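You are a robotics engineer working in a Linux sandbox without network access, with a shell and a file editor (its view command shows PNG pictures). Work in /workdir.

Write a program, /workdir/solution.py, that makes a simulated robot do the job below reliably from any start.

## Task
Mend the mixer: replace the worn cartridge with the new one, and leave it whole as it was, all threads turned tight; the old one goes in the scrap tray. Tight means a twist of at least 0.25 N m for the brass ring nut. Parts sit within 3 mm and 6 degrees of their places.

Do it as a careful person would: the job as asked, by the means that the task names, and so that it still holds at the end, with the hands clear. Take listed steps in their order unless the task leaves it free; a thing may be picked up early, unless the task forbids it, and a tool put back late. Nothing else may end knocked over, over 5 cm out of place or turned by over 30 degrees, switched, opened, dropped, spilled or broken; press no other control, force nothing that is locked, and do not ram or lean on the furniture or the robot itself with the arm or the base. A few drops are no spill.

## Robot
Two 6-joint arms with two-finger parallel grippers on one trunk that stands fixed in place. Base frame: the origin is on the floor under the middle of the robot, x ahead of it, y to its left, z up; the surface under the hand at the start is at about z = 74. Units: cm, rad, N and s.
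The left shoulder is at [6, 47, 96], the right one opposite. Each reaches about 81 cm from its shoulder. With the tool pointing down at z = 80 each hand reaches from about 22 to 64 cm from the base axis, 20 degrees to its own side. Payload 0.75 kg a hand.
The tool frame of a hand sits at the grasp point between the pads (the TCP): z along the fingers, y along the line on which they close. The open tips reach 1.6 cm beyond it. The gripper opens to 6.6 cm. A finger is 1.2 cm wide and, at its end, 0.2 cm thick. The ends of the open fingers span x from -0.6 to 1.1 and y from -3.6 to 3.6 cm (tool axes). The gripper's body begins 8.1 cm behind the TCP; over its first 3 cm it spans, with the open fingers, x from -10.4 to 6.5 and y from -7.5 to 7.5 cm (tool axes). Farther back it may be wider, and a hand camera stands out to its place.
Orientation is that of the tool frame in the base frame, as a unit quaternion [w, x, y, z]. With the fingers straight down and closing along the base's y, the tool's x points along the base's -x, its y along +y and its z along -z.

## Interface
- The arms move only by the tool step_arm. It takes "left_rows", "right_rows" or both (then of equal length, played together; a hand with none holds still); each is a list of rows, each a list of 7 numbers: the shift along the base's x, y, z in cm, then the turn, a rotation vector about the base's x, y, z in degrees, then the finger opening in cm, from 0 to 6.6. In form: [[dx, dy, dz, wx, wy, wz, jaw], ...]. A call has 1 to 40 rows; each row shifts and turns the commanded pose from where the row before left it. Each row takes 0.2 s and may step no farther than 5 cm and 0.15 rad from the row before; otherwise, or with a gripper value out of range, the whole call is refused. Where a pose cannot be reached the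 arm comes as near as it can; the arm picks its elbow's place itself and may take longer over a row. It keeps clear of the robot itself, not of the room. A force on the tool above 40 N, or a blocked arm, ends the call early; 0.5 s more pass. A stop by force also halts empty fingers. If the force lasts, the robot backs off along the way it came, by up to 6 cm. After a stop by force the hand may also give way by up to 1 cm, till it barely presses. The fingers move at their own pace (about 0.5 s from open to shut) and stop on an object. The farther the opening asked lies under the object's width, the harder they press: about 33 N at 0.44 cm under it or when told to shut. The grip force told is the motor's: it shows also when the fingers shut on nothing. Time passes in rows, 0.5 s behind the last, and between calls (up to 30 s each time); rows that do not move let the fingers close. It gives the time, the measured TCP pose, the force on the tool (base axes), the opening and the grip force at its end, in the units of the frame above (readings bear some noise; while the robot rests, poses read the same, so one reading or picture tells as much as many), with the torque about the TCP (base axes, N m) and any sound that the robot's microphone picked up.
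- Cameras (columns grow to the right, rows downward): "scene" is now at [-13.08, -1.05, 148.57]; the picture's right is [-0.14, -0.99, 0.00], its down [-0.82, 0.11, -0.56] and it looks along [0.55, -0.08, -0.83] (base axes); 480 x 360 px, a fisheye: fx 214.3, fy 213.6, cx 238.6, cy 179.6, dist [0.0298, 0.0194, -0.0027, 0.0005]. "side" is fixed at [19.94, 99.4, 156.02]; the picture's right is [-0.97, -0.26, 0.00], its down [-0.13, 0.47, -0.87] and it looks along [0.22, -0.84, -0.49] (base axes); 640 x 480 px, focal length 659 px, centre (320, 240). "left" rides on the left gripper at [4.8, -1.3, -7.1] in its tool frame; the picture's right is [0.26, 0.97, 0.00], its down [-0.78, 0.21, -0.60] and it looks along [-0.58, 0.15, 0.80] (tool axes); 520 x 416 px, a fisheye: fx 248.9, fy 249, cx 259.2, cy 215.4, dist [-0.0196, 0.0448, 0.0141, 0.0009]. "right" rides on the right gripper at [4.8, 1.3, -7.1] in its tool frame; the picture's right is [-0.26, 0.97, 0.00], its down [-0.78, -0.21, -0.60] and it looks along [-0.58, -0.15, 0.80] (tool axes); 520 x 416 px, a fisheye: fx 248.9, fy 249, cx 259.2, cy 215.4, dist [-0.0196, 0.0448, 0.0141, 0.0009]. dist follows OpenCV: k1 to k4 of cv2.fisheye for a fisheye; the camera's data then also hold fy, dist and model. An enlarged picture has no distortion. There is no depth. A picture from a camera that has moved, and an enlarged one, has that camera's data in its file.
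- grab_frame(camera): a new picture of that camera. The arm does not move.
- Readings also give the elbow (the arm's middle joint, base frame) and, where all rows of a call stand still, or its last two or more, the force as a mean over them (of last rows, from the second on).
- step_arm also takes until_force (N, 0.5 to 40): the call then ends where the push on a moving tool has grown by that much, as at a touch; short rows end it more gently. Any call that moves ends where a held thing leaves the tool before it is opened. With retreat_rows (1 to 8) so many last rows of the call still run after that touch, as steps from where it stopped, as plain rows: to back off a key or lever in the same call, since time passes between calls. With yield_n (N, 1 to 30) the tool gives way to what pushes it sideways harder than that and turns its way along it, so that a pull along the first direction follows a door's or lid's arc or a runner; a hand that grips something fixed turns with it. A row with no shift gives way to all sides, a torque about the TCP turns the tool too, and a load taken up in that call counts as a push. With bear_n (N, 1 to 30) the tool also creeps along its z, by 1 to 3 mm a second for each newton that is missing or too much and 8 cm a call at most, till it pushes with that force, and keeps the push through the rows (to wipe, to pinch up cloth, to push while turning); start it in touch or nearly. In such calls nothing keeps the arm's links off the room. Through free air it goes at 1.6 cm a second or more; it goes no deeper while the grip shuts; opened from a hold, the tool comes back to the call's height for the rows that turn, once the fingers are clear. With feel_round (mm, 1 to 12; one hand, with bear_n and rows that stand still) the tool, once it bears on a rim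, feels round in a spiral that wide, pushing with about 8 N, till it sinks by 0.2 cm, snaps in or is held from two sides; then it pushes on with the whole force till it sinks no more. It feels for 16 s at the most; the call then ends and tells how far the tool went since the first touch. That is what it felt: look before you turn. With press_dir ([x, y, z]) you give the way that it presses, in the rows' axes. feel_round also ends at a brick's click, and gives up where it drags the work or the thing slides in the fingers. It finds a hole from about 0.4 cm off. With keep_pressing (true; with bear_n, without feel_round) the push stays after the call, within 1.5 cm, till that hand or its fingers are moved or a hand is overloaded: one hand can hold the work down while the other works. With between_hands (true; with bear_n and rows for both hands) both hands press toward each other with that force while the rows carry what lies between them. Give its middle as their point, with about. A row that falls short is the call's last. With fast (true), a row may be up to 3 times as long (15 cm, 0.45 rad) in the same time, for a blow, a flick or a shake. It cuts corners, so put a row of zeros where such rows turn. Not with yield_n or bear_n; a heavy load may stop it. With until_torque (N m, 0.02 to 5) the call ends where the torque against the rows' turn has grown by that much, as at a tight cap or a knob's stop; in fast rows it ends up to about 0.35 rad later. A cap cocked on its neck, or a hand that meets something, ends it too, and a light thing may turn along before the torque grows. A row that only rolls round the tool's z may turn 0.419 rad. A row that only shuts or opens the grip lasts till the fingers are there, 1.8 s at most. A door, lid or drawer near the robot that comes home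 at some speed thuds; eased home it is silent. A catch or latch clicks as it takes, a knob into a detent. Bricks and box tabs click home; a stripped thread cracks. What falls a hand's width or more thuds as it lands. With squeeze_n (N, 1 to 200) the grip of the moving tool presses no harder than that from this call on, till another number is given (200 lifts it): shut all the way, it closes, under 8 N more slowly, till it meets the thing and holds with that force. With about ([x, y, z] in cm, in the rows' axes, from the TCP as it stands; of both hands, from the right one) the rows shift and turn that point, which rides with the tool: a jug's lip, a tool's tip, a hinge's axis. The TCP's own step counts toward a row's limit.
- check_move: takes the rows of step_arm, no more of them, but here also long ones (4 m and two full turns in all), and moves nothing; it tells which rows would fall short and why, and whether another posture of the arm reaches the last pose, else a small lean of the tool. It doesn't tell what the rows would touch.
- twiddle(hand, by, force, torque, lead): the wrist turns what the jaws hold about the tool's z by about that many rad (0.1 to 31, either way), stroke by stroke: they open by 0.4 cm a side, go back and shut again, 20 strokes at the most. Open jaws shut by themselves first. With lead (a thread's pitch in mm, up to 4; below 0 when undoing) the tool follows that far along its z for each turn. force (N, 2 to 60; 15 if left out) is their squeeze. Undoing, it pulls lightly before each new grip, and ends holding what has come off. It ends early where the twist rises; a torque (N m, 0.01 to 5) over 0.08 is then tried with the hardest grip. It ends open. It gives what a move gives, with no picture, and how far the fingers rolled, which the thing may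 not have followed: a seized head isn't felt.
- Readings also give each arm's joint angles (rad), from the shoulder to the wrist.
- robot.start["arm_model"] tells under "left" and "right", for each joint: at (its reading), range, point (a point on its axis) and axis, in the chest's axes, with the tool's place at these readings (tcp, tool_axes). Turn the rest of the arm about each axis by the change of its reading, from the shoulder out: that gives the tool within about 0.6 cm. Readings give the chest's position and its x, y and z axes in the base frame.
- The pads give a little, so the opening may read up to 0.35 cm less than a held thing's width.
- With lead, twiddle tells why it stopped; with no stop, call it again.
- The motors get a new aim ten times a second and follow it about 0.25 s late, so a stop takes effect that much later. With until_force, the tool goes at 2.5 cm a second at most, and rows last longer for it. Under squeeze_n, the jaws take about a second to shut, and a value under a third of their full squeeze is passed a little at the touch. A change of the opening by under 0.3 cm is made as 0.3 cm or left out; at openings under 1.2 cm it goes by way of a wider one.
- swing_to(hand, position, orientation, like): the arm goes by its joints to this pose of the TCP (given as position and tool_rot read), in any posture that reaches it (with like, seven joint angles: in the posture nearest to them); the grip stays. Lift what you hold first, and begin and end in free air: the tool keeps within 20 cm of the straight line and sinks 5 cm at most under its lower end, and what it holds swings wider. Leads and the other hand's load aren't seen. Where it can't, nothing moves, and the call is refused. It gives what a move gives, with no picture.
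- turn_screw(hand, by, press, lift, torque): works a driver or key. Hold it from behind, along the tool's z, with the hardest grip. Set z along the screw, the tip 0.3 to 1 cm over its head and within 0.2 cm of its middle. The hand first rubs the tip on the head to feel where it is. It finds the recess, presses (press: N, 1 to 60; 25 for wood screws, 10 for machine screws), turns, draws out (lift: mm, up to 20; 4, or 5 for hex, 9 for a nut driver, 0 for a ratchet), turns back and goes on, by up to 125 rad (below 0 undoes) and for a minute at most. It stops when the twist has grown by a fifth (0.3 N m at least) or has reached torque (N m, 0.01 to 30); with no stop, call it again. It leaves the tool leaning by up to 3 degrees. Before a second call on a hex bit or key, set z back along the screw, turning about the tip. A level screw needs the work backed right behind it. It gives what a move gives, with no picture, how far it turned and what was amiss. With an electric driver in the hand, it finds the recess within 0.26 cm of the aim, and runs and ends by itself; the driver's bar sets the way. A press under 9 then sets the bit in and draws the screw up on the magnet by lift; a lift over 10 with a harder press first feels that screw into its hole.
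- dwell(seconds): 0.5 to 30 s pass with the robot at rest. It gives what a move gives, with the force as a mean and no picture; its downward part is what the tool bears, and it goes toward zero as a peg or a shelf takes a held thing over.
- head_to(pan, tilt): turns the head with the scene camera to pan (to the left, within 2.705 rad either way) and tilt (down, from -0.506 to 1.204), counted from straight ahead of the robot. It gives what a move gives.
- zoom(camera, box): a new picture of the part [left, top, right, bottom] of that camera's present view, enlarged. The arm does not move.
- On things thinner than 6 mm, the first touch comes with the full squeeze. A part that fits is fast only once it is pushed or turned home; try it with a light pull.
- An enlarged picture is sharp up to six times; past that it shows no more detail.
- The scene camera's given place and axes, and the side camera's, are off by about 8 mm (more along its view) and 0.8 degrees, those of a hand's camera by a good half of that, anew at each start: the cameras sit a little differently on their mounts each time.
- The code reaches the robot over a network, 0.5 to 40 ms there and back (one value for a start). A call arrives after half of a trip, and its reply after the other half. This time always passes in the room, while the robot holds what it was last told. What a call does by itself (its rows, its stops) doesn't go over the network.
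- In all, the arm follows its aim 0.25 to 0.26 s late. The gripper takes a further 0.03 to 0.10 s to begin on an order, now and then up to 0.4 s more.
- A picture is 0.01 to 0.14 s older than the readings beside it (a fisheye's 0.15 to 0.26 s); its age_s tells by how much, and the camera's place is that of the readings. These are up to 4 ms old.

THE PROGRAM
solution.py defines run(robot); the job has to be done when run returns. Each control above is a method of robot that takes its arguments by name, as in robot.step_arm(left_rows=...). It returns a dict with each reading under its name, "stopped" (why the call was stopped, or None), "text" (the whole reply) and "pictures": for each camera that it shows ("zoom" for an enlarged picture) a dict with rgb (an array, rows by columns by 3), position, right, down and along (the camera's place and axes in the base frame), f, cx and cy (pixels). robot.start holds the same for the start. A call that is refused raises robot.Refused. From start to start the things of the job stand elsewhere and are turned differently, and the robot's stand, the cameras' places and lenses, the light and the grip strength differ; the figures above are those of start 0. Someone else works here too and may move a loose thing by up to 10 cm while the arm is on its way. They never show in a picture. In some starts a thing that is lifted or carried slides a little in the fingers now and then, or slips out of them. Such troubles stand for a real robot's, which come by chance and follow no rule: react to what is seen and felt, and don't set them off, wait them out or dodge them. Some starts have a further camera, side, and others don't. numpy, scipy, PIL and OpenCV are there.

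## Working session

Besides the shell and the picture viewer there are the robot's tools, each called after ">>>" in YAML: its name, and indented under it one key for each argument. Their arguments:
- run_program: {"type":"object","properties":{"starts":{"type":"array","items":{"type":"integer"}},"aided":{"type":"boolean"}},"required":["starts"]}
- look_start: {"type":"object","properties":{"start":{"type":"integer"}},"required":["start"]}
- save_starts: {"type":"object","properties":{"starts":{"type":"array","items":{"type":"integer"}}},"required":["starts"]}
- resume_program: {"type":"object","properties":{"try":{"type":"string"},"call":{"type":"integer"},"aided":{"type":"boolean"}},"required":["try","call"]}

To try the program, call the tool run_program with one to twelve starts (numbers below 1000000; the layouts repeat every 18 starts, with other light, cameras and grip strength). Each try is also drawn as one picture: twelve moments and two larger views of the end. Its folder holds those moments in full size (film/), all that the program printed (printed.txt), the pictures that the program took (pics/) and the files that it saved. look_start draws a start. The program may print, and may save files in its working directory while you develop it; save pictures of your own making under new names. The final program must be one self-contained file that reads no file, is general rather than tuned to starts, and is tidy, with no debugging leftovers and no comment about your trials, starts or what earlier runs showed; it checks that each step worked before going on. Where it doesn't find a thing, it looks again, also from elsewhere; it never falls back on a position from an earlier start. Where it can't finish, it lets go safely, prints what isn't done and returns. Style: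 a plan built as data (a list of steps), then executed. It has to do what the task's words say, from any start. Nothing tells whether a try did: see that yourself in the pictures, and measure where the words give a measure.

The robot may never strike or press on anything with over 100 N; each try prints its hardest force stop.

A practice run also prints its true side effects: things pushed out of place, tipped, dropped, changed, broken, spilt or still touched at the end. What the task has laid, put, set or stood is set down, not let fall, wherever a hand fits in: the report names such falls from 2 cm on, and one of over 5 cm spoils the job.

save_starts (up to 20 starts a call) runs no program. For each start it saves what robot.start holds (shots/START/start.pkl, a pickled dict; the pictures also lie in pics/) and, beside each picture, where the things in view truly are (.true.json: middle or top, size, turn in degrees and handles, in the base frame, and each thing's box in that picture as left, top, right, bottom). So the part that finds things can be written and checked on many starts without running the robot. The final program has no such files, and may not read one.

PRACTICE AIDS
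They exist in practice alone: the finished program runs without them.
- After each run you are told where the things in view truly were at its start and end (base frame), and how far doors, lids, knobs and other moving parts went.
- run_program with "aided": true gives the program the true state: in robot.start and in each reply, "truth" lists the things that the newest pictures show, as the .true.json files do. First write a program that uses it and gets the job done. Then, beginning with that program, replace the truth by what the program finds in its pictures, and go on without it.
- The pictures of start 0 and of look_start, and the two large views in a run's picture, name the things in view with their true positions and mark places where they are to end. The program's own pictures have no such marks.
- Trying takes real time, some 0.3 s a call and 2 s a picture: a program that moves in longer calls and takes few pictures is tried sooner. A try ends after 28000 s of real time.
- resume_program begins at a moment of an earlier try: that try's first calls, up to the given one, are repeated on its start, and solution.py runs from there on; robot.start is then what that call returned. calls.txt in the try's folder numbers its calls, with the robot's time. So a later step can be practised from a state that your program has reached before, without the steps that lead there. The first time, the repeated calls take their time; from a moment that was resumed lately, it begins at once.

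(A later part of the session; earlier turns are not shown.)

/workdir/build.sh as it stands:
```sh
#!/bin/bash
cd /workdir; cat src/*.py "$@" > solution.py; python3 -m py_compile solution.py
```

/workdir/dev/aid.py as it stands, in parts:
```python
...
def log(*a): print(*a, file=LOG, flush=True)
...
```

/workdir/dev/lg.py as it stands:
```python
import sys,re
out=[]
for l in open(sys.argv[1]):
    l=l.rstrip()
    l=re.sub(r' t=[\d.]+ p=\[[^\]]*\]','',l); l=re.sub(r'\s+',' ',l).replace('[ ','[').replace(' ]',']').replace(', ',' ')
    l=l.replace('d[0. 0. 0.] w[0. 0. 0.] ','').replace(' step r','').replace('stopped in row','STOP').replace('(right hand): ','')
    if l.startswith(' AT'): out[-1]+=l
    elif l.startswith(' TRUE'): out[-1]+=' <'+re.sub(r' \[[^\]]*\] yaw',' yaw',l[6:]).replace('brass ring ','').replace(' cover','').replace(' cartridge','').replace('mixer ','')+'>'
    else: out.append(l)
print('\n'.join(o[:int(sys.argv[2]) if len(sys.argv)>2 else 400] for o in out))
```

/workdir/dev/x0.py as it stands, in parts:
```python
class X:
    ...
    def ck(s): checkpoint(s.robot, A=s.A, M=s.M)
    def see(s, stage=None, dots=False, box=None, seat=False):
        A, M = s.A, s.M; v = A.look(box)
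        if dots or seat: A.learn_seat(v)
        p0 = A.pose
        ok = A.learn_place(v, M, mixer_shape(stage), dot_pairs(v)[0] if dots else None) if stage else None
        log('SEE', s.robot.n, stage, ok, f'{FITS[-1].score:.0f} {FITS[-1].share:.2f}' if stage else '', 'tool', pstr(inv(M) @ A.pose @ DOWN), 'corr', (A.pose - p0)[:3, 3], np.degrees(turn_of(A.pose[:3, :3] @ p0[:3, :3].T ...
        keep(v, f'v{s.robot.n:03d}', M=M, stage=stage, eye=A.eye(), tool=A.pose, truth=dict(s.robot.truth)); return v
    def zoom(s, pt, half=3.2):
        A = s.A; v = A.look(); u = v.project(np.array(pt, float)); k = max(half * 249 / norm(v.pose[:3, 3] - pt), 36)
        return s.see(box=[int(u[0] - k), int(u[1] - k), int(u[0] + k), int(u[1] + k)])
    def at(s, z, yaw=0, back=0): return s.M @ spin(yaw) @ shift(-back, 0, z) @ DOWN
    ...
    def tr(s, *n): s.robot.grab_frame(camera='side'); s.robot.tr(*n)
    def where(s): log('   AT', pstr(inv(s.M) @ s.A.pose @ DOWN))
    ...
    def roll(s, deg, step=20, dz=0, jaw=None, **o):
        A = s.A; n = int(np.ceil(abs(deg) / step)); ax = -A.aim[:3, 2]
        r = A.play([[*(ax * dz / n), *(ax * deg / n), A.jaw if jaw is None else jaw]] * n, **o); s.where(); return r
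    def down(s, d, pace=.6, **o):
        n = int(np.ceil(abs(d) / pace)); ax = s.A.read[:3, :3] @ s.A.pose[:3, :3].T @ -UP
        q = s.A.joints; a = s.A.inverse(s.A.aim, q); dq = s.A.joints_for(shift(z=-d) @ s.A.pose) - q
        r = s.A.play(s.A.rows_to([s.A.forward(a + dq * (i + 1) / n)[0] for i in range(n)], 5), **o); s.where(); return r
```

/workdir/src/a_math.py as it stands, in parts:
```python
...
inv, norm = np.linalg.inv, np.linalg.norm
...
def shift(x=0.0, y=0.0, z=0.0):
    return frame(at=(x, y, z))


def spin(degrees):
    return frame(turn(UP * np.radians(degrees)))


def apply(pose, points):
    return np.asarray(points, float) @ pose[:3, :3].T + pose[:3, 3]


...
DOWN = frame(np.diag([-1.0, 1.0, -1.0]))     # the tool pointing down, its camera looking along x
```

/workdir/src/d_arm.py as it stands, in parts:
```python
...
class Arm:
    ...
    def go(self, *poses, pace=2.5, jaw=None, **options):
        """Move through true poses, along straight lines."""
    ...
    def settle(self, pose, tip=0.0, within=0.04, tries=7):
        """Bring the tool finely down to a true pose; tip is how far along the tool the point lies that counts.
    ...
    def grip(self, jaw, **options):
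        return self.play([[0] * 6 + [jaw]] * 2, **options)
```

```bash
cd /workdir; cat > dev/lt.sh <<'E'
python3 /workdir/dev/lg.py $1 600 | grep -E 'TEST|AT|TRUE|heard' | sed -E "s/ d\[.*\] F=/ F=/; s/\{[^}]*\}//; s/the force on.*along as//; s/ Tz=.*gf=[0-9.]*//"
E
bash dev/lt.sh runs/019_start4/log.txt
```

```text
TEST 0 0
 #168 n14 F=[3.5 2.8 4.3] AT [0.06 0.02 16.05] z[0. -0.1] yaw 39.9 <nut [41.9 -12.1 89.0] yaw -132.0 tilt 0 [87.9 90.0]>
 #170 n2 F=[2.1 2.0 3.9] AT [0.04 0.04 15.5] z[0. -0.2] yaw 39.9 <nut [41.9 -12.0 88.4] yaw -132.0 tilt 0 [87.4 89.4]>
 #172 n1 F=[2.5 0.6 6.1] AT [0.07 0.1 15.07] z[-0. -0.5] yaw 40.0 <nut [41.9 -12.0 88.0] yaw -132.0 tilt 0 [87.0 89.0]>
 #174 n2 F=[6.2 5.5 13.9] AT [0.12 0.1 14.71] z[-0.2 -0.8] yaw 39.9 <nut [42.0 -12.0 87.6] yaw -131.0 tilt 0 [86.6 88.6]>
TEST 0.1 0
 #181 n14 F=[2.1 1.6 4.1] AT [0.16 0. 16.25] z[0.2 -0.5] yaw 40.1 <nut [42.0 -12.1 89.1] yaw -130.0 tilt 1 [88.1 90.1]>
 #183 n2 F=[1.5 2.4 4.1] AT [0.18 0.06 15.49] z[0.3 -0.6] yaw 40.0 <nut [42.0 -12.1 88.4] yaw -130.0 tilt 1 [87.4 89.4]>
 #185 n1 F=[-1.5 -2.7 2.3] AT [0.06 0.02 14.81] z[0.3 -0.1] yaw 40.1 <nut [42.0 -12.0 87.7] yaw -129.0 tilt 1 [86.7 88.8]>
 #187 n2 F=[2.4 2.9 16.7] AT [0.05 0.08 14.72] z[0.2 -0.3] yaw 40.1 <nut [42.0 -12.0 87.6] yaw -128.0 tilt 0 [86.6 88.6]>
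TEST -0.1 0
 #192 n14 F=[-1.0 -2.0 3.4] AT [-0.04 0.03 16.15] z[0.1 0.1] yaw 40.1 <nut [42.0 -12.0 88.9] yaw -125.0 tilt 2 [87.8 90.1]>
 #194 n2 F=[2.3 1.9 5.1] AT [-0.06 0.05 15.53] z[0.1 0.] yaw 40.0 <nut [42.0 -12.0 88.3] yaw -125.0 tilt 2 [87.2 89.4]>
 #196 n1 F=[2.8 1.8 5.2] AT [0. 0.01 14.94] z[0. 0.1] yaw 40.0 <nut [42.0 -12.0 87.7] yaw -126.0 tilt 2 [86.6 88.8]>
 #198 n2 F=[4.2 3.8 17.1] AT [0.02 0.04 14.84] z[0. -0.] yaw 40.0 <nut [42.0 -12.0 87.6] yaw -126.0 tilt 0 [86.6 88.6]>
TEST 0 0.1
 #204 n14 F=[0.4 -0.3 3.2] AT [0.1 0.09 16.09] z[-0.2 0.2] yaw 39.9 <nut [42.1 -12.0 88.9] yaw -125.0 tilt 0 [87.9 89.9]>
 #206 n2 F=[1.3 1.6 4.2] AT [0.08 0.12 15.43] z[-0.2 0.1] yaw 40.0 <nut [42.1 -12.0 88.2] yaw -125.0 tilt 0 [87.2 89.3]>
 #208 n1 F=[1.2 0.8 7.0] AT [0.03 0.07 14.82] z[-0.1 0.3] yaw 40.0 <nut [42.0 -12.0 87.6] yaw -125.0 tilt 0 [86.6 88.6]>
 #210 n2 F=[2.6 1.2 17.3] AT [0.06 0.09 14.81] z[-0.1 0.1] yaw 40.0 <nut [42.0 -12.0 87.6] yaw -125.0 tilt 0 [86.6 88.6]>
TEST 0 -0.1
 #216 n14 F=[0.9 1.7 5.1] AT [0.12 -0.06 16.25] z[0. -0.1] yaw 39.9 <nut [42.0 -12.1 89.0] yaw -125.0 tilt 0 [88.0 90.1]>
 #218 n2 F=[1.6 2.1 3.8] AT [0.07 -0.06 15.55] z[0.1 -0.1] yaw 39.9 <nut [42.0 -12.1 88.4] yaw -125.0 tilt 0 [87.3 89.4]>
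 #220 n1 F=[0.9 0.5 3.2] AT [-0.01 0.02 14.96] z[0.3 -0.1] yaw 40.2 <nut [42.0 -12.0 87.8] yaw -124.0 tilt 1 [86.7 88.8]>
 #222 n2 F=[5.5 6.2 15.0] AT [0.05 0.03 14.82] z[0.2 -0.3] yaw 40.2 <nut [42.0 -12.0 87.6] yaw -124.0 tilt 0 [86.6 88.6]>
TEST 0.18 0
 #228 n14 F=[-1.4 -2.2 2.3] AT [0.28 0.04 16.01] z[0.2 0.3] yaw 40.0 <nut [42.2 -12.1 88.8] yaw -124.0 tilt 0 [87.8 89.8]>
 #230 n2 F=[2.0 3.0 4.4] AT [0.1 0.11 15.47] z[0.2 0.2] yaw 40.0 <nut [42.1 -12.0 88.3] yaw -124.0 tilt 0 [87.3 89.3]>
 #232 n1 F=[1.1 2.0 5.3] AT [0.05 0.06 14.81] z[0.2 0.4] yaw 40.1 <nut [42.0 -12.0 87.6] yaw -124.0 tilt 0 [86.6 88.6]>
 #234 n2 F=[4.8 3.1 16.8] AT [0.07 0.08 14.8] z[0.2 0.1] yaw 40.1 <nut [42.0 -12.0 87.6] yaw -124.0 tilt 0 [86.6 88.6]>
TEST -0.18 0
 #242 n14 F=[1.3 0.8 4.6] AT [-0.08 -0.01 16.16] z[0.1 0.2] yaw 40.0 <nut [41.9 -12.0 89.0] yaw -124.0 tilt 0 [88.0 90.0]>
 #244 n2 F=[1.6 1.1 4.4] AT [-0.1 0. 15.42] z[0.1 0.2] yaw 40.0 <nut [41.9 -12.0 88.2] yaw -124.0 tilt 0 [87.2 89.2]>
 #246 n1 F=[4.3 4.5 3.4] AT [0. 0.03 14.82] z[0.1 0.] yaw 39.9 <nut [42.0 -12.0 87.6] yaw -124.0 tilt 0 [86.6 88.6]>
 #248 n2 F=[5.0 4.4 16.0] AT [0.02 0.06 14.8] z[-0. -0.2] yaw 39.9 <nut [42.0 -12.0 87.6] yaw -124.0 tilt 0 [86.6 88.6]>
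TEST 0 0.18
 #258 n14 F=[1.5 1.0 3.6] AT [0.07 0.1 16.25] z[-0.2 -0.1] yaw 40.1 <nut [42.1 -12.0 89.0] yaw -124.0 tilt 0 [88.0 90.0]>
 #260 n2 F=[1.9 1.4 4.6] AT [0.03 0.15 15.54] z[-0.1 -0.] yaw 40.0 <nut [42.1 -11.9 88.3] yaw -123.0 tilt 0 [87.3 89.3]>
 #262 n1 F=[2.1 1.6 7.7] AT [0.06 0.05 14.86] z[-0.1 0.1] yaw 40.0 <nut [42.0 -12.0 87.6] yaw -123.0 tilt 0 [86.6 88.6]>
 #264 n2 F=[2.9 3.2 16.6] AT [0.08 0.07 14.84] z[-0.2 0.1] yaw 40.0 <nut [42.0 -12.0 87.6] yaw -123.0 tilt 0 [86.6 88.6]>
TEST 0 -0.18
 #274 n14 F=[2.1 1.9 4.5] AT [0.2 -0.21 16.08] z[0.1 -0.2] yaw 39.9 <nut [42.0 -12.3 88.8] yaw -123.0 tilt 0 [87.8 89.9]>
 #276 n2 F=[0.9 0.7 4.8] AT [0.12 -0.07 15.42] z[0.2 -0.2] yaw 40.0 <nut [42.0 -12.1 88.2] yaw -123.0 tilt 1 [87.2 89.2]>
 #278 n1 F=[2.7 1.9 4.4] AT [0.04 -0.01 14.93] z[0.2 -0.5] yaw 40.0 <nut [42.0 -12.0 87.7] yaw -122.0 tilt 0 [86.7 88.7]>
 #280 n2 F=[5.2 5.4 15.5] AT [0.05 0.03 14.81] z[0.2 -0.6] yaw 40.0 <nut [42.0 -12.0 87.6] yaw -122.0 tilt 0 [86.6 88.6]>
TEST 0.28 0
 #287 n14 F=[1.8 1.4 4.2] AT [0.38 0.01 16.19] z[0.1 -0.2] yaw 40.1 <nut [42.3 -12.2 89.0] yaw -122.0 tilt 0 [88.0 90.0]>
 #289 n2 F=[4.8 4.1 12.1] AT [0.34 0.11 15.79] z[0.2 -0.3] yaw 40.3 <nut [42.3 -12.1 88.6] yaw -122.0 tilt 0 [87.6 89.6]>
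 #291 n1 F=[3.9 4.2 17.5] AT [0.38 0.15 15.68] z[0.1 -0.7] yaw 40.2 <nut [42.3 -12.1 88.5] yaw -122.0 tilt 3 [87.4 89.7]>
 #293 n2 F=[-0.6 -0.4 22.7] AT [0.32 0.21 15.55] z[-0. -1.1] yaw 40.3 <nut [42.3 -12.0 88.5] yaw -122.0 tilt 7 [87.1 89.8]>
TEST 0 -0.28
 #303 n14 F=[2.1 1.9 4.6] AT [0.14 -0.29 16.12] z[-0. 0.] yaw 39.9 <nut [41.9 -12.4 88.9] yaw -123.0 tilt 4 [87.7 90.2]>
 #305 n2 F=[3.5 3.3 6.2] AT [0.08 -0.16 15.67] z[-0.1 -0.4] yaw 40.0 <nut [41.9 -12.2 88.5] yaw -123.0 tilt 4 [87.3 89.7]>
 #307 n1 F=[5.1 3.3 6.3] AT [0.12 -0.02 15.28] z[-0.1 -0.9] yaw 40.0 <nut [42.0 -12.1 88.0] yaw -123.0 tilt 4 [86.9 89.2]>
 #309 n2 F=[8.9 9.6 14.9] AT [0.02 0.04 14.8] z[-0.2 -0.9] yaw 40.0 <nut [42.0 -12.0 87.6] yaw -123.0 tilt 0 [86.6 88.6]>
```

```bash
cd /workdir
cat > dev/e6.py <<'E'
def run(robot):
    x = X(robot, '/workdir/runs/012_start4/ck160.pkl'); A = x.A; at = x.at
    A.go(at(20, 159), pace=.5); x.tr('nut')
    home = lambda z, dx=0, dy=0: x.M @ shift(dx, dy, 14.25 + z) @ spin(159) @ shift(.08, -.05) @ DOWN
    A.settle(home(1.9)); x.down(1.8); x.tr('nut')
    for i in range(4):
        for j in range(2):
            x.roll(-120, dz=-0.05, until_torque=.3); x.tr('nut')
        A.grip(6.0); x.roll(240); A.grip(0); x.where()
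    x.ck()
    x.roll(-240, step=10, dz=-.1, until_torque=.3); x.tr('nut'); x.see('nut'); x.ck()
    for i in range(14):
        x.roll(-1.5); x.tr('nut')
    A.grip(6.0); x.tr('nut')
E
./build.sh dev/aid.py dev/x0.py dev/e6.py
```

```text
(no output)
```

>>> resume_program:
  try: "runs/012_start4"
  call: 160
  aided: true

```text
start 4: the program ran to its end; ended at 207 s after 73 calls; force stops 0; side effects: none; picture: runs/020_start4/film.png
truly, at the start (base frame, cm): new cartridge middle [33.8, 0.0, 77.4], turned -139.0 degrees; dome cover middle [42.0, -12.0, 87.2], turned -125.0 degrees; mixer lever middle [44.6, -13.8, 91.4], turned -125.0 degrees; scrap tray top [48.1, 7.8, 74.4], turned -122.0 degrees; scrap tray middle [48.1, 7.8, 75.2], turned -122.0 degrees
truly, at the end (base frame, cm): new cartridge middle [33.8, 0.0, 77.4], turned -139.0 degrees; brass ring nut middle [42.0, -12.0, 87.2], turned -22.0 degrees; dome cover middle [27.6, -11.1, 76.0], turned -122.0 degrees; mixer lever middle [29.8, -21.4, 75.9], turned -125.0 degrees; worn cartridge middle [42.0, -12.0, 87.6], turned -125.0 degrees; scrap tray top [48.1, 7.8, 74.4], turned -122.0 degrees; scrap tray middle [48.1, 7.8, 75.2], turned -122.0 degrees; fork grid middle [63.5, -40.5, 75.3], turned 0.0 degrees; tap leaflet middle [70.8, 20.3, 87.3], turned -93.0 degrees
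```

```bash
cd /workdir; python3 dev/lg.py runs/020_start4/log.txt 600 | grep AT | sed -E "s/ d\[[^]]*\]//; s/\{[^}]*\}//; s/the force on.*along as//"
```

```text
 #171 n3 w[0. 0. 0.1] F=[4.4 5.7 12.6] Tz=-0.09 gap=4.38 gf=33.7 AT [-0.17 0.1 14.69] z[-0.2 -0.2] yaw 159.0 <nut [42.0 -12.0 87.6] yaw -13.0 tilt 0 [86.6 88.6]>
 #173 n6 w[6.3 -1.3 -119.8]  F=[8.5 6.5 10.8] Tz=0.04 gap=4.38 gf=32.8 AT [0.13 0.12 14.59] z[-0.2 -1.1] yaw 39.7 <nut [42.0 -12.0 87.6] yaw -132.0 tilt 0 [86.6 88.6]>
 #175 n6 w[6.3 -1.3 -119.8]  F=[-5.5 -5.4 10.4] Tz=0.11 gap=4.38 gf=32.9 AT [0.01 -0.13 14.5] z[-0.9 -0.5] yaw -80.7 <nut [42.0 -12.0 87.5] yaw 108.0 tilt 0 [86.5 88.5]>
 #178 n12 w[-12.6 2.5 239.7] F=[-10.3 -11.1 -0.4] Tz=-0.05 gap=5.97 gf=0.0 AT [-0.08 -0.22 13.89] z[-0.3 0.4] yaw 158.2
 #179 n2 F=[-4.0 -4.7 1.0] Tz=-0.09 gap=4.38 gf=33.7 AT [0.06 0. 13.85] z[-0.3 0.] yaw 158.6
 #180 n6 w[6.3 -1.3 -119.8]  F=[6.5 6.0 5.7] Tz=0.07 gap=4.38 gf=33.5 AT [-0.05 -0. 13.77] z[-0.2 -0.3] yaw 39.8 <nut [42.0 -12.0 87.5] yaw -11.0 tilt 0 [86.5 88.5]>
 #182 n6 w[6.3 -1.3 -119.8]  F=[6.8 6.3 3.7] Tz=0.01 gap=4.38 gf=33.0 AT [-0.04 0.09 13.73] z[-0.9 -0.6] yaw -80.7 <nut [42.0 -12.0 87.4] yaw -132.0 tilt 0 [86.4 88.4]>
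 #185 n12 w[-12.6 2.5 239.7] F=[-9.6 -10.6 -0.4] Tz=0.01 gap=6.0 gf=0.0 AT [-0.13 -0.21 13.73] z[-0.2 0.5] yaw 158.2
 #186 n2 F=[-3.3 -4.0 -0.1] Tz=-0.08 gap=4.29 gf=33.0 AT [0. 0.01 13.67] z[-0.2 0.] yaw 158.6
 #187 n6 w[6.3 -1.3 -119.8]  F=[9.3 7.3 7.2] Tz=0.09 gap=4.29 gf=32.7 AT [-0.02 0.02 13.62] z[-0.2 -0.2] yaw 39.7 <nut [42.0 -12.0 87.4] yaw 109.0 tilt 0 [86.4 88.4]>
 #189 n6 w[6.3 -1.3 -119.8]  F=[-2.6 -4.2 -0.2] Tz=0.03 gap=4.29 gf=32.7 AT [-0.03 0.04 13.57] z[-1. -0.7] yaw -80.5 <nut [42.0 -12.0 87.3] yaw -12.0 tilt 0 [86.3 88.3]>
 #192 n12 w[-12.6 2.5 239.7] F=[-11.9 -11.3 -0.4] Tz=-0.04 gap=6.0 gf=0.0 AT [-0.14 -0.21 13.58] z[-0.2 0.5] yaw 158.2
 #193 n2 F=[1.6 0.8 0.1] Tz=-0.09 gap=4.38 gf=33.3 AT [-0.06 0.04 13.6] z[-0.2 -0.1] yaw 158.6
 #194 n6 w[6.3 -1.3 -119.8]  F=[12.8 11.9 5.8] Tz=0.08 gap=4.38 gf=32.9 AT [0.04 0.05 13.53] z[-0.3 -0.6] yaw 39.7 <nut [42.0 -12.0 87.3] yaw -130.0 tilt 0 [86.3 88.3]>
 #196 n6 w[6.3 -1.3 -119.8]  F=[3.4 2.7 0.3] Tz=0.03 gap=4.35 gf=32.7 AT [-0. 0.03 13.47] z[-0.9 -0.6] yaw -80.3 <nut [42.0 -12.0 87.2] yaw 110.0 tilt 0 [86.2 88.2]>
 #199 n12 w[-12.6 2.5 239.7] F=[-11.9 -11.2 -0.7] Tz=0.01 gap=5.94 gf=0.0 AT [-0.14 -0.21 13.56] z[-0.1 0.4] yaw 158.5
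 #200 n2 F=[2.2 1.1 1.3] Tz=0.0 gap=4.41 gf=32.8 AT [-0.04 0.07 13.58] z[-0.3 -0.1] yaw 158.7
 #201 n24 w[12.6 -2.5 -239.7]  F=[5.4 5.3 3.0] Tz=-0.11 gap=4.32 gf=30.2 STOP 16 the torque grew by the amount asked; the commanded pose is now the measured one AT [-0.02 0.03 13.42] z[-0.2 -0.6] yaw 23.8 <nut [42.0 -12.0 87.2] yaw -11.0 tilt 0 [86.2 88.2]>
 #204 n1 w[0.1 -0. -1.5] F=[-3.5 -4.2 -1.6] Tz=0.1 gap=4.32 gf=30.5 AT [-0.02 0.03 13.42] z[-0.2 -0.6] yaw 23.9 <nut [42.0 -12.0 87.2] yaw -11.0 tilt 0 [86.2 88.2]>
 #206 n1 w[0.1 -0. -1.5] F=[-4.6 -4.0 -2.1] Tz=0.15 gap=4.32 gf=29.6 AT [-0.02 0.03 13.42] z[-0.2 -0.6] yaw 22.6 <nut [42.0 -12.0 87.2] yaw -12.0 tilt 0 [86.2 88.2]>
 #208 n1 w[0.1 -0. -1.5] F=[-5.1 -4.7 -2.0] Tz=0.19 gap=4.32 gf=29.9 AT [-0.02 0.03 13.43] z[-0.4 -0.6] yaw 21.5 <nut [42.0 -12.0 87.2] yaw -13.0 tilt 0 [86.2 88.2]>
 #210 n1 w[0.1 -0. -1.5] F=[-4.1 -5.0 -2.5] Tz=0.22 gap=4.32 gf=29.3 AT [-0.03 0.02 13.43] z[-0.4 -0.6] yaw 20.5 <nut [42.0 -12.0 87.2] yaw -14.0 tilt 0 [86.2 88.2]>
 #212 n1 w[0.1 -0. -1.5] F=[-5.3 -6.6 -3.7] Tz=0.32 gap=4.32 gf=30.3 AT [-0.03 0.02 13.42] z[-0.5 -0.6] yaw 19.2 <nut [42.0 -12.0 87.2] yaw -15.0 tilt 0 [86.2 88.2]>
 #214 n1 w[0.1 -0. -1.5] F=[-5.4 -5.1 -3.4] Tz=0.34 gap=4.32 gf=30.1 AT [-0.04 0.03 13.43] z[-0.6 -0.6] yaw 18.4 <nut [42.0 -12.0 87.2] yaw -16.0 tilt 0 [86.2 88.2]>
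 #216 n1 w[0.1 -0. -1.5] F=[2.4 3.0 1.2] Tz=0.38 gap=4.32 gf=30.2 AT [-0.04 0.03 13.43] z[-0.8 -0.5] yaw 17.1 <nut [42.0 -12.0 87.2] yaw -17.0 tilt 0 [86.2 88.2]>
 #218 n1 w[0.1 -0. -1.5] F=[-4.9 -5.3 -2.5] Tz=0.54 gap=4.32 gf=29.4 AT [-0.04 0.03 13.43] z[-0.7 -0.6] yaw 16.4 <nut [42.0 -12.0 87.2] yaw -18.0 tilt 0 [86.2 88.2]>
 #220 n1 w[0.1 -0. -1.5] F=[3.0 1.4 0.0] Tz=0.5 gap=4.32 gf=29.5 AT [-0.04 0.03 13.43] z[-0.7 -0.5] yaw 15.1 <nut [42.0 -12.0 87.2] yaw -19.0 tilt 0 [86.2 88.2]>
 #222 n1 w[0.1 -0. -1.5] F=[-5.9 -5.2 -3.3] Tz=0.66 gap=4.32 gf=30.2 AT [-0.07 0.02 13.43] z[-0.8 -0.4] yaw 14.0 <nut [42.0 -12.0 87.2] yaw -20.0 tilt 0 [86.2 88.2]>
 #224 n1 w[0.1 -0. -1.5] F=[2.8 1.8 1.0] Tz=0.59 gap=4.32 gf=30.8 AT [-0.06 0.02 13.43] z[-0.9 -0.5] yaw 12.2 <nut [42.0 -12.0 87.2] yaw -20.0 tilt 0 [86.2 88.2]>
 #226 n1 w[0.1 -0. -1.5] F=[-4.2 -5.8 -0.9] Tz=0.78 gap=4.32 gf=30.6 AT [-0.07 0.02 13.43] z[-0.9 -0.5] yaw 11.5 <nut [42.0 -12.0 87.2] yaw -21.0 tilt 0 [86.2 88.2]>
 #228 n1 w[0.1 -0. -1.5] F=[1.7 0.1 1.6] Tz=0.69 gap=4.32 gf=29.9 AT [-0.07 0.02 13.43] z[-1.1 -0.5] yaw 9.9 <nut [42.0 -12.0 87.2] yaw -22.0 tilt 0 [86.2 88.2]>
 #230 n1 w[0.1 -0. -1.5] F=[-5.8 -7.3 -2.7] Tz=0.8 gap=4.32 gf=30.5 AT [-0.1 0. 13.44] z[-1.1 -0.4] yaw 8.7 <nut [42.0 -12.0 87.2] yaw -22.0 tilt 0 [86.2 88.2]>
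```

```bash
cd /workdir
cat > dev/e6.py <<'E'
def run(robot):
    x = X(robot, '/workdir/runs/009_start4/ck44.pkl'); A = x.A; at = x.at
    A.grip(0); H = A.pose; x.where()
    x.down(-5, pace=.5)
    home = lambda z, dx=0, dy=0: x.M @ shift(dx, dy, z) @ inv(x.M) @ H
    for dx, dy in [(0, 0), (.15, 0), (0, -.15), (-.25, 0), (0, .25)]:
        log('TEST', dx, dy)
        A.settle(home(3.4, dx, dy)); x.where(); x.tr('dome')
        for d in (.8, 2, .7, .4, .4, .4): x.down(d); x.tr('dome')
        x.down(-2, pace=.3); x.tr('dome')
        A.go(home(5, dx, dy), pace=.8)
E
./build.sh dev/aid.py dev/x0.py dev/e6.py
```

```text
(no output)
```

>>> resume_program:
  try: "runs/009_start4"
  call: 44
  aided: true

```text
start 4: the program ran to its end; ended at 147 s after 102 calls; force stops 1, the hardest at 45 N; side effects: mixer cover is still touched; picture: runs/021_start4/film.png
truly, at the start (base frame, cm): new cartridge middle [33.8, 0.0, 77.4], turned -139.0 degrees; dome cover middle [42.0, -12.0, 87.2], turned -125.0 degrees; mixer lever middle [44.6, -13.8, 91.4], turned -125.0 degrees; scrap tray top [48.1, 7.8, 74.4], turned -122.0 degrees; scrap tray middle [48.1, 7.8, 75.2], turned -122.0 degrees
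truly, at the end (base frame, cm): new cartridge middle [33.8, 0.0, 77.4], turned -139.0 degrees; brass ring nut middle [42.0, -12.0, 87.2], turned -121.0 degrees; dome cover middle [42.1, -11.7, 93.4], turned -113.0 degrees; mixer lever middle [29.8, -21.4, 75.9], turned -125.0 degrees; worn cartridge middle [42.0, -12.0, 87.6], turned -125.0 degrees; scrap tray top [48.1, 7.8, 74.4], turned -122.0 degrees; scrap tray middle [48.1, 7.8, 75.2], turned -122.0 degrees; fork grid middle [63.5, -40.5, 75.3], turned 0.0 degrees; tap leaflet middle [70.8, 20.3, 87.3], turned -93.0 degrees
```

```bash
cd /workdir; python3 dev/lg.py runs/021_start4/log.txt 600 | grep -E 'TEST|AT' | sed -E "s/ d\[.*\] F=/ F=/; s/ Tz=.*gf=[0-9.]*//"
cat > dev/e6.py <<'E'
def run(robot):
    x = X(robot); A = x.A; at = x.at
    A.go(at(27, 30, 3)); x.see('lever', True)
    A.go(at(23, 70)); x.see('lever', True)
    A.go(at(22, 0)); x.see('lever')
    A.settle(at(17.5, 0, -.25), within=.07); x.see('lever')
    A.grip(0); H = A.pose; x.where(); x.zoom(apply(x.M, (0, 0, 18)), 2.6); x.ck()
    x.down(-4, pace=.5)
    home = lambda z, dx=0, dy=0, yaw=0: x.M @ shift(dx, dy, z) @ spin(yaw) @ inv(x.M) @ H
    for dx, dy, yaw in [(0, 0, 0), (.1, 0, 0), (0, -.1, 0), (0, 0, 5), (-.2, 0, 0), (0, .2, 0), (0, 0, -10)]:
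        log('TEST', dx, dy, yaw)
        A.settle(home(2, dx, dy, yaw)); x.where(); x.tr('lever')
        for d in (.8, .7, .6, .4, .4, .4): x.down(d); x.tr('lever')
        x.down(-2, pace=.3); x.tr('lever')
        A.go(home(4, dx, dy), pace=.5)
E
./build.sh dev/aid.py dev/x0.py dev/e6.py
```

```text
 #45 n2 F=[2.6 4.5 -5.0] AT [-0.12 -0.02 13.59] z[0.3 0.2] yaw 40.0
 #46 n10 F=[0.6 1.7 -6.6] heard: pop AT [0.01 -0.31 18.11] z[0.3 1.1] yaw 40.0
TEST 0 0
 #49 n14 F=[1.2 -0.3 3.4] AT [-0.1 -0.01 17.07] z[0.2 -0.2] yaw 39.8 <dome [42.1 -12.0 90.7] yaw -124.0 tilt 0 [88.6 92.7]>
 #51 n2 F=[1.4 2.4 5.1] AT [-0.16 -0.06 16.26] z[0.4 -0.1] yaw 39.9 <dome [42.0 -12.0 89.9] yaw -124.0 tilt 0 [87.8 91.9]>
 #53 n4 F=[2.8 1.9 5.3] AT [-0.19 0. 14.24] z[0.5 -0.1] yaw 40.2 <dome [42.0 -12.0 87.9] yaw -124.0 tilt 0 [85.8 89.9]>
 #55 n2 F=[4.1 2.9 7.8] AT [-0.16 0. 13.71] z[0.5 -0.1] yaw 40.2 <dome [42.0 -12.0 87.3] yaw -124.0 tilt 0 [85.3 89.3]>
 #57 n1 F=[4.0 3.2 12.2] AT [-0.14 0.05 13.68] z[0.4 -0.3] yaw 40.1 <dome [42.0 -11.9 87.3] yaw -124.0 tilt 1 [85.3 89.3]>
 #59 n1 F=[2.5 1.7 17.6] heard: snap AT [-0.1 -0. 13.55] z[0.4 -0.3] yaw 39.9 <dome [42.0 -12.0 87.2] yaw -124.0 tilt 0 [85.2 89.2]>
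 #61 n1 F=[0.2 -0.5 21.7] AT [-0.09 0. 13.53] z[0.4 -0.7] yaw 39.9 <dome [42.0 -12.0 87.2] yaw -124.0 tilt 0 [85.2 89.2]>
 #63 n7 F=[-5.6 -7.0 -8.8] AT [-0.13 -0.05 13.58] z[0.7 0.] yaw 39.9 <dome [42.0 -12.0 87.2] yaw -124.0 tilt 0 [85.2 89.2]>
TEST 0.15 0
 #68 n14 F=[1.7 0.9 5.2] AT [0.05 -0.04 17.03] z[0.1 0.1] yaw 39.6 <dome [42.2 -12.1 90.6] yaw -123.0 tilt 1 [88.6 92.6]>
 #70 n2 F=[2.4 2.8 8.7] AT [0.07 0.04 16.52] z[0.2 -0.] yaw 40.1 <dome [42.3 -12.0 90.1] yaw -122.0 tilt 2 [88.0 92.2]>
 #72 n4 F=[1.1 2.2 14.3] AT [-0.09 0. 14.94] z[0.3 -0.] yaw 40.2 <dome [42.2 -12.0 88.5] yaw -121.0 tilt 7 [86.1 91.0]>
 #74 n2 F=[1.9 2.8 16.0] AT [-0.16 -0.02 14.13] z[0.3 0.2] yaw 40.2 <dome [42.1 -12.0 87.7] yaw -121.0 tilt 6 [85.4 90.1]>
 #76 n1 F=[0.2 -0.1 18.1] AT [-0.16 -0.02 14.13] z[0.3 -0.3] yaw 40.0 <dome [42.1 -12.0 87.7] yaw -121.0 tilt 6 [85.4 90.1]>
 #78 n1 F=[-2.1 0.1 22.7] AT [-0.16 -0. 14.11] z[0.2 -0.4] yaw 40.0 <dome [42.1 -12.0 87.7] yaw -121.0 tilt 6 [85.4 90.1]>
 #80 n1 F=[-3.6 -2.3 23.7] AT [-0.15 0.03 14.03] z[0.3 -0.6] yaw 39.9 <dome [42.1 -12.0 87.7] yaw -121.0 tilt 6 [85.4 90.1]>
 #82 n7 F=[-8.7 -9.2 -1.1] AT [-0.15 -0.03 14.03] z[0.4 0.2] yaw 40.5 <dome [42.1 -12.0 87.7] yaw -120.0 tilt 6 [85.4 90.1]>
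TEST 0 -0.15
 #88 n14 F=[2.4 2.0 4.4] AT [-0.14 -0.17 16.9] z[0.2 0.3] yaw 39.8 <dome [42.0 -12.1 90.6] yaw -121.0 tilt 5 [88.3 92.9]>
 #90 n2 F=[2.1 0.8 6.3] AT [-0.14 -0.07 16.23] z[0.2 0.2] yaw 40.1 <dome [42.1 -12.0 89.9] yaw -121.0 tilt 5 [87.6 92.2]>
 #92 n4 F=[3.3 3.3 5.4] AT [-0.07 -0.07 14.24] z[0.1 -0.2] yaw 40.1 <dome [42.1 -12.1 87.9] yaw -121.0 tilt 5 [85.7 90.2]>
 #94 n2 F=[3.1 1.9 11.4] AT [-0.14 -0.03 13.97] z[0.2 -0.4] yaw 40.1 <dome [42.0 -12.0 87.7] yaw -121.0 tilt 4 [85.4 90.0]>
 #96 n1 F=[1.6 2.6 16.4] AT [-0.14 -0.02 13.96] z[0.2 -0.4] yaw 40.1 <dome [42.0 -12.0 87.7] yaw -121.0 tilt 4 [85.4 89.9]>
 #98 n1 F=[1.4 1.2 21.7] AT [-0.14 0.03 13.92] z[0.2 -0.6] yaw 40.1 <dome [42.0 -12.0 87.7] yaw -121.0 tilt 4 [85.5 89.9]>
 #100 n1 F=[2.9 2.2 19.3] heard: snap AT [-0.1 0.02 13.37] z[0.1 -0.5] yaw 40.2 <dome [42.0 -12.0 87.2] yaw -120.0 tilt 0 [85.2 89.2]>
 #102 n7 F=[-4.5 -6.2 -8.7] AT [-0.13 -0.03 13.4] z[0.1 0.2] yaw 40.2 <dome [42.0 -12.0 87.2] yaw -120.0 tilt 0 [85.2 89.2]>
TEST -0.25 0
 #107 n14 F=[0.7 1.3 4.0] AT [-0.4 -0.01 17.11] z[0.4 0.2] yaw 40.2 <dome [41.8 -11.8 90.9] yaw -120.0 tilt 1 [88.9 92.9]>
 #109 n2 F=[1.8 1.1 7.9] AT [-0.43 0.05 16.44] z[0.4 0.2] yaw 40.2 <dome [41.9 -11.7 90.2] yaw -120.0 tilt 1 [88.2 92.3]>
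 #111 n4 F=[1.2 0.3 25.9] AT [-0.37 0.2 16.06] z[0.2 -1.] yaw 39.7 <dome [41.9 -11.6 90.1] yaw -121.0 tilt 2 [87.9 92.3]>
 #113 n2 F=[1.7 -0.1 33.3] AT [-0.32 0.21 15.88] z[0. -1.4] yaw 39.7 <dome [41.9 -11.6 90.1] yaw -120.0 tilt 2 [87.9 92.2]>
 #115 n1 F=[-0.5 0.7 37.1] AT [-0.3 0.22 15.88] z[-0.1 -1.7] yaw 39.6 <dome [41.9 -11.6 90.1] yaw -120.0 tilt 2 [88.0 92.2]>
 #117 n1 F=[-0.3 -0.8 3.2] stops so far: 1 the hardest at 45 N | STOP 1 the force on the tool passed its limit at 45 N (the readings are from after the stop); the commanded pose is now the measured one AT [-0.32 0.19 15.91] z[-0.1 -1.8] yaw 39.3 <dome [41.9 -11.6 90.1] yaw -120.0 tilt 2 [88.0 92.3]>
 #119 n1 F=[5.0 5.2 8.2] stops so far: 1 the hardest at 45 N AT [-0.3 0.24 15.93] z[-0.2 -2.] yaw 39.1 <dome [42.0 -11.6 90.1] yaw -121.0 tilt 2 [88.0 92.3]>
 #121 n7 F=[-4.4 -4.5 -4.9] stops so far: 1 the hardest at 45 N AT [-0.33 0.1 16.68] z[-0. -1.] yaw 39.5 <dome [41.9 -11.7 90.9] yaw -120.0 tilt 3 [88.7 93.1]>
TEST 0 0.25
 #130 n14 F=[1.0 -0.3 4.0] stops so far: 1 the hardest at 45 N AT [-0.14 0.24 16.89] z[0.3 0.1] yaw 39.8 <dome [42.1 -11.7 91.1] yaw -120.0 tilt 3 [88.9 93.2]>
 #132 n2 F=[1.1 0.7 4.5] stops so far: 1 the hardest at 45 N AT [-0.19 0.29 16.07] z[0.3 0.2] yaw 40.0 <dome [42.1 -11.6 90.3] yaw -120.0 tilt 3 [88.1 92.4]>
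 #134 n4 F=[-2.0 -2.5 24.3] stops so far: 1 the hardest at 45 N AT [-0.1 0.33 15.7] z[0.2 -0.9] yaw 39.7 <dome [42.1 -11.6 90.1] yaw -120.0 tilt 3 [87.9 92.2]>
 #136 n2 F=[-1.4 -1.8 23.7] stops so far: 1 the hardest at 45 N AT [-0.02 0.44 15.17] z[0.1 -1.4] yaw 39.6 <dome [42.2 -11.5 90.0] yaw -120.0 tilt 7 [87.6 92.3]>
 #138 n1 F=[-2.0 -4.9 26.0] stops so far: 1 the hardest at 45 N AT [0. 0.47 15.07] z[0. -1.6] yaw 39.5 <dome [42.2 -11.5 89.9] yaw -120.0 tilt 8 [87.6 92.3]>
 #140 n1 F=[0.6 -0.5 18.9] stops so far: 1 the hardest at 45 N AT [0.16 0.4 13.9] z[0. -1.1] yaw 39.6 <dome [42.8 -11.7 89.3] yaw -115.0 tilt 23 [86.0 92.6]>
 #142 n1 F=[3.0 1.3 14.9] stops so far: 1 the hardest at 45 N AT [0.19 0.43 13.15] z[0. -1.1] yaw 39.6 <dome [42.9 -11.7 89.3] yaw -114.0 tilt 24 [86.0 92.6]>
 #144 n7 F=[2.6 -1.2 -8.8] stops so far: 1 the hardest at 45 N AT [0.21 0.34 13.33] z[0.1 -0.3] yaw 39.8 <dome [42.9 -11.7 89.4] yaw -114.0 tilt 25 [86.1 92.8]>
```

>>> run_program:
  starts: [4]
  aided: true

```text
start 4: the program ran to its end; ended at 180 s after 162 calls; force stops 0; side effects: mixer lever is still touched; picture: runs/022_start4/film.png
truly, at the start (base frame, cm): new cartridge middle [33.8, 0.0, 77.4], turned -139.0 degrees; dome cover middle [42.0, -12.0, 87.2], turned -125.0 degrees; mixer lever middle [44.6, -13.8, 91.4], turned -125.0 degrees; scrap tray top [48.1, 7.8, 74.4], turned -122.0 degrees; scrap tray middle [48.1, 7.8, 75.2], turned -122.0 degrees
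truly, at the end (base frame, cm): new cartridge middle [33.8, 0.0, 77.4], turned -139.0 degrees; dome cover middle [42.0, -12.0, 87.2], turned -125.0 degrees; mixer lever middle [44.2, -14.5, 93.2], turned -134.0 degrees; worn cartridge middle [42.0, -12.0, 87.6], turned -125.0 degrees; scrap tray top [48.1, 7.8, 74.4], turned -122.0 degrees; scrap tray middle [48.1, 7.8, 75.2], turned -122.0 degrees; fork grid middle [63.5, -40.5, 75.3], turned 0.0 degrees; tap leaflet middle [70.8, 20.3, 87.3], turned -93.0 degrees
```

```bash
cd /workdir; python3 dev/lg.py runs/022_start4/log.txt 600 | grep -E 'TEST|AT' | sed -E "s/ d\[.*\] F=/ F=/; s/ Tz=.*gf=[0-9.]*//"
```

```text
 #10 n2 F=[-8.1 -7.5 0.3] AT [0.16 -0.03 17.52] z[-0.3 -0.5] yaw 0.2
 #13 n8 F=[1.0 1.1 -7.7] heard: pop AT [0.12 -0.23 19.35] z[0.2 2.2] yaw 0.3
TEST 0 0 0
 #15 n10 F=[-6.3 -5.0 -1.4] AT [0.16 0. 19.61] z[-0.5 -0.8] yaw 0.1 <lever [44.7 -13.8 93.5] yaw -125.0 tilt 2 [91.5 95.5]>
 #17 n2 F=[1.2 1.7 4.0] AT [0.26 0.11 19.07] z[-0.5 -0.8] yaw -0.0 <lever [44.8 -13.8 92.9] yaw -125.0 tilt 2 [90.9 95.0]>
 #19 n2 F=[3.6 5.1 14.8] AT [0.25 0.07 18.87] z[-0.6 -1.2] yaw 0.1 <lever [44.7 -13.9 92.8] yaw -125.0 tilt 2 [90.7 94.8]>
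 #21 n1 F=[2.3 3.1 19.9] AT [0.25 0.07 18.86] z[-0.7 -1.5] yaw 0.0 <lever [44.7 -13.9 92.8] yaw -125.0 tilt 2 [90.7 94.8]>
 #23 n1 F=[0.4 0.9 23.0] AT [0.25 0.05 18.84] z[-0.7 -1.7] yaw 0.0 <lever [44.7 -13.9 92.7] yaw -125.0 tilt 3 [90.7 94.8]>
 #25 n1 F=[-0.2 -1.0 28.0] AT [0.26 0.06 18.82] z[-0.6 -1.9] yaw 0.0 <lever [44.7 -13.9 92.7] yaw -125.0 tilt 3 [90.7 94.7]>
 #27 n1 F=[-2.9 -2.5 31.5] AT [0.27 0.07 18.76] z[-0.7 -2.2] yaw -0.0 <lever [44.7 -13.9 92.7] yaw -125.0 tilt 2 [90.6 94.7]>
 #29 n7 F=[-10.5 -10.5 4.4] AT [0.24 0.03 18.76] z[-0.5 -1.1] yaw -0.2 <lever [44.7 -13.9 92.6] yaw -126.0 tilt 1 [90.6 94.7]>
TEST 0.1 0 0
 #39 n14 F=[0.4 1.3 3.2] AT [0.18 -0.03 19.61] z[-0. -0.5] yaw 0.1 <lever [44.7 -13.9 93.5] yaw -125.0 tilt 1 [91.4 95.5]>
 #41 n2 F=[1.3 2.3 3.9] AT [0.27 0.01 18.87] z[-0.1 -0.5] yaw 0.1 <lever [44.7 -13.9 92.7] yaw -125.0 tilt 1 [90.7 94.8]>
 #43 n2 F=[3.3 2.9 4.5] AT [0.23 -0.05 18.07] z[-0.1 -0.5] yaw 0.0 <lever [44.7 -13.9 91.9] yaw -125.0 tilt 1 [89.8 94.0]>
 #45 n1 F=[1.0 2.4 6.0] AT [0.21 -0.01 17.65] z[-0. -0.6] yaw 0.1 <lever [44.7 -13.9 91.5] yaw -125.0 tilt 1 [89.4 93.6]>
 #47 n1 F=[4.9 5.4 14.1] AT [0.21 0.03 17.6] z[-0.1 -0.8] yaw 0.1 <lever [44.7 -13.9 91.5] yaw -125.0 tilt 2 [89.4 93.5]>
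 #49 n1 F=[3.2 3.9 17.2] AT [0.23 0.05 17.59] z[-0.2 -1.1] yaw 0.2 <lever [44.7 -13.9 91.4] yaw -125.0 tilt 2 [89.4 93.5]>
 #51 n1 F=[0.9 1.2 20.4] AT [0.23 0.05 17.57] z[-0.2 -1.5] yaw 0.2 <lever [44.7 -13.9 91.4] yaw -125.0 tilt 2 [89.4 93.5]>
 #53 n7 F=[-7.9 -7.3 -4.8] AT [0.2 -0.07 17.75] z[0. -0.4] yaw 0.1 <lever [44.6 -13.9 91.6] yaw -125.0 tilt 1 [89.5 93.6]>
TEST 0 -0.1 0
 #63 n14 F=[1.8 2.1 4.8] AT [0.15 -0.15 19.57] z[-0.1 -0.4] yaw 0.4 <lever [44.6 -14.0 93.4] yaw -125.0 tilt 1 [91.4 95.5]>
 #65 n2 F=[2.0 1.7 4.6] AT [0.22 -0.04 18.77] z[-0.1 -0.4] yaw 0.3 <lever [44.7 -13.9 92.6] yaw -125.0 tilt 1 [90.6 94.7]>
 #67 n2 F=[3.0 3.7 4.5] AT [0.23 -0.06 18.08] z[-0.1 -0.6] yaw 0.3 <lever [44.7 -13.9 91.9] yaw -125.0 tilt 1 [89.9 94.0]>
 #69 n1 F=[2.8 3.1 8.9] AT [0.2 -0.04 17.63] z[-0.1 -0.7] yaw 0.1 <lever [44.6 -13.9 91.5] yaw -125.0 tilt 1 [89.4 93.6]>
 #71 n1 F=[2.8 4.5 12.7] AT [0.24 0.04 17.64] z[-0.2 -0.9] yaw 0.2 <lever [44.7 -13.9 91.5] yaw -125.0 tilt 1 [89.4 93.5]>
 #73 n1 F=[2.4 4.0 17.1] AT [0.24 0.06 17.6] z[-0.2 -1.] yaw 0.2 <lever [44.7 -13.9 91.4] yaw -125.0 tilt 1 [89.4 93.5]>
 #75 n1 F=[1.2 3.2 21.4] AT [0.24 0.05 17.59] z[-0.4 -1.6] yaw 0.2 <lever [44.7 -13.9 91.4] yaw -125.0 tilt 2 [89.4 93.5]>
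 #77 n7 F=[-8.8 -7.7 -4.8] AT [0.2 -0.08 17.74] z[-0.1 -0.4] yaw 0.2 <lever [44.6 -13.9 91.6] yaw -125.0 tilt 1 [89.5 93.6]>
TEST 0 0 5
 #87 n14 F=[-2.7 -1.8 2.0] AT [0.15 -0.03 19.53] z[-0.2 -0.3] yaw 5.5 <lever [44.7 -13.8 93.2] yaw -124.0 tilt 3 [91.0 95.5]>
 #89 n2 F=[1.7 1.9 4.2] AT [0.16 -0.03 18.82] z[-0.2 -0.3] yaw 5.3 <lever [44.7 -13.9 92.5] yaw -124.0 tilt 3 [90.3 94.8]>
 #91 n2 F=[1.8 0.5 4.8] AT [0.2 0.06 18.12] z[-0.2 -0.3] yaw 5.3 <lever [44.7 -13.8 91.8] yaw -124.0 tilt 3 [89.6 94.0]>
 #93 n1 F=[3.2 4.1 9.5] AT [0.19 0.04 17.72] z[-0.3 -0.3] yaw 5.2 <lever [44.7 -13.8 91.4] yaw -124.0 tilt 3 [89.2 93.7]>
 #95 n1 F=[4.4 6.3 15.0] AT [0.19 0.04 17.64] z[-0.4 -0.7] yaw 5.1 <lever [44.7 -13.8 91.4] yaw -124.0 tilt 3 [89.1 93.6]>
 #97 n1 F=[2.2 2.4 17.4] AT [0.2 0.04 17.61] z[-0.4 -1.1] yaw 5.1 <lever [44.7 -13.8 91.4] yaw -125.0 tilt 3 [89.2 93.6]>
 #99 n1 F=[-0.2 0.6 21.4] AT [0.2 0.05 17.59] z[-0.5 -1.3] yaw 5.2 <lever [44.7 -13.8 91.4] yaw -125.0 tilt 2 [89.3 93.5]>
 #101 n7 F=[-9.5 -9.3 -3.0] AT [0.2 -0.02 17.82] z[-0.3 -0.3] yaw 5.2 <lever [44.6 -13.9 91.7] yaw -125.0 tilt 1 [89.7 93.7]>
TEST -0.2 0 0
 #106 n14 F=[0.9 0.8 4.6] AT [-0.03 -0.05 19.4] z[-0.5 -0.2] yaw 0.4 <lever [44.3 -14.0 93.3] yaw -130.0 tilt 1 [91.3 95.2]>
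 #108 n2 F=[1.6 2.3 4.9] AT [0.09 -0.1 18.85] z[-0.6 -0.4] yaw 0.3 <lever [44.4 -14.1 92.7] yaw -130.0 tilt 0 [90.7 94.7]>
 #110 n2 F=[2.2 1.8 5.2] AT [0.16 -0.02 18.06] z[-0.6 -0.4] yaw 0.2 <lever [44.4 -14.1 91.9] yaw -130.0 tilt 0 [90.0 93.9]>
 #112 n1 F=[2.9 2.0 8.5] AT [0.17 -0. 17.65] z[-0.6 -0.4] yaw 0.2 <lever [44.5 -14.1 91.5] yaw -130.0 tilt 0 [89.6 93.5]>
 #114 n1 F=[6.4 7.0 14.3] AT [0.18 0. 17.63] z[-0.7 -0.7] yaw 0.2 <lever [44.5 -14.1 91.5] yaw -130.0 tilt 1 [89.6 93.5]>
 #116 n1 F=[3.0 3.0 17.2] AT [0.19 0. 17.62] z[-0.7 -1.1] yaw 0.2 <lever [44.4 -14.1 91.5] yaw -130.0 tilt 1 [89.5 93.5]>
 #118 n1 F=[2.0 1.1 21.4] AT [0.2 0.01 17.6] z[-0.8 -1.2] yaw 0.2 <lever [44.4 -14.1 91.5] yaw -130.0 tilt 1 [89.5 93.5]>
 #120 n7 F=[-6.7 -7.2 -5.9] AT [0.16 -0.05 17.69] z[-0.7 -0.4] yaw 0.2 <lever [44.4 -14.1 91.6] yaw -130.0 tilt 0 [89.6 93.5]>
TEST 0 0.2 0
 #126 n14 F=[2.5 1.7 3.9] AT [0.16 0.17 19.57] z[-0.2 -0.3] yaw 0.3 <lever [44.5 -14.0 93.3] yaw -132.0 tilt 3 [91.1 95.5]>
 #128 n2 F=[5.1 5.3 13.5] AT [0.22 0.13 18.91] z[-0.2 -0.3] yaw 0.1 <lever [44.5 -14.1 92.6] yaw -132.0 tilt 3 [90.5 94.8]>
 #130 n2 F=[1.7 2.0 18.1] AT [0.23 0.12 18.88] z[-0.2 -0.8] yaw 0.1 <lever [44.5 -14.1 92.6] yaw -132.0 tilt 3 [90.4 94.8]>
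 #132 n1 F=[-1.9 -1.1 23.9] AT [0.27 0.09 18.79] z[-0.3 -1.2] yaw 0.2 <lever [44.6 -14.2 92.4] yaw -132.0 tilt 5 [90.0 94.9]>
 #134 n1 F=[-2.3 -0.4 25.5] AT [0.3 0.07 18.74] z[-0.3 -1.3] yaw 0.0 <lever [44.6 -14.2 92.3] yaw -132.0 tilt 7 [89.7 94.9]>
 #136 n1 F=[-2.0 -2.7 28.0] AT [0.35 0.06 18.58] z[-0.4 -1.5] yaw 0.0 <lever [44.6 -14.3 92.1] yaw -133.0 tilt 10 [89.2 94.9]>
 #138 n1 F=[-6.7 -7.4 26.2] AT [0.45 0.07 18.3] z[-0.5 -1.5] yaw 0.0 <lever [44.7 -14.4 91.5] yaw -133.0 tilt 18 [88.0 95.0]>
 #140 n7 F=[-10.8 -12.1 2.4] AT [0.42 0.04 18.3] z[-0.3 -0.5] yaw 0.3 <lever [44.7 -14.4 91.4] yaw -132.0 tilt 19 [87.8 95.1]>
TEST 0 0 -10
 #146 n14 F=[0.8 1.7 4.0] AT [0.17 -0.08 19.68] z[-0.4 -0.7] yaw -9.8 <lever [44.0 -14.7 92.6] yaw -143.0 tilt 23 [88.6 96.5]>
 #148 n2 F=[2.4 2.7 6.9] AT [0.19 -0.03 18.94] z[-0.5 -0.7] yaw -9.8 <lever [44.1 -14.8 91.8] yaw -143.0 tilt 23 [87.9 95.7]>
 #150 n2 F=[2.9 2.2 8.7] AT [0.53 -0.05 18.4] z[-0.7 -0.9] yaw -10.1 <lever [44.3 -15.0 91.3] yaw -144.0 tilt 23 [87.4 95.2]>
 #152 n1 F=[2.5 2.3 17.0] AT [0.55 -0.03 18.39] z[-0.8 -1.2] yaw -10.0 <lever [44.3 -15.0 91.3] yaw -144.0 tilt 23 [87.4 95.2]>
 #154 n1 F=[1.1 0.1 21.5] AT [0.56 -0.03 18.39] z[-0.7 -1.4] yaw -10.0 <lever [44.3 -15.0 91.3] yaw -144.0 tilt 23 [87.4 95.2]>
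 #156 n1 F=[-0.8 -1.1 24.6] AT [0.56 -0.04 18.38] z[-0.9 -1.8] yaw -10.1 <lever [44.3 -15.0 91.3] yaw -144.0 tilt 23 [87.4 95.2]>
 #158 n1 F=[-0.9 -1.6 28.9] AT [0.58 -0.02 18.37] z[-0.8 -1.9] yaw -10.0 <lever [44.3 -15.0 91.3] yaw -144.0 tilt 23 [87.4 95.1]>
 #160 n7 F=[-9.0 -9.4 0.5] AT [0.56 -0.07 18.39] z[-0.7 -1.] yaw -10.2 <lever [44.3 -15.0 91.3] yaw -144.0 tilt 23 [87.4 95.2]>
```

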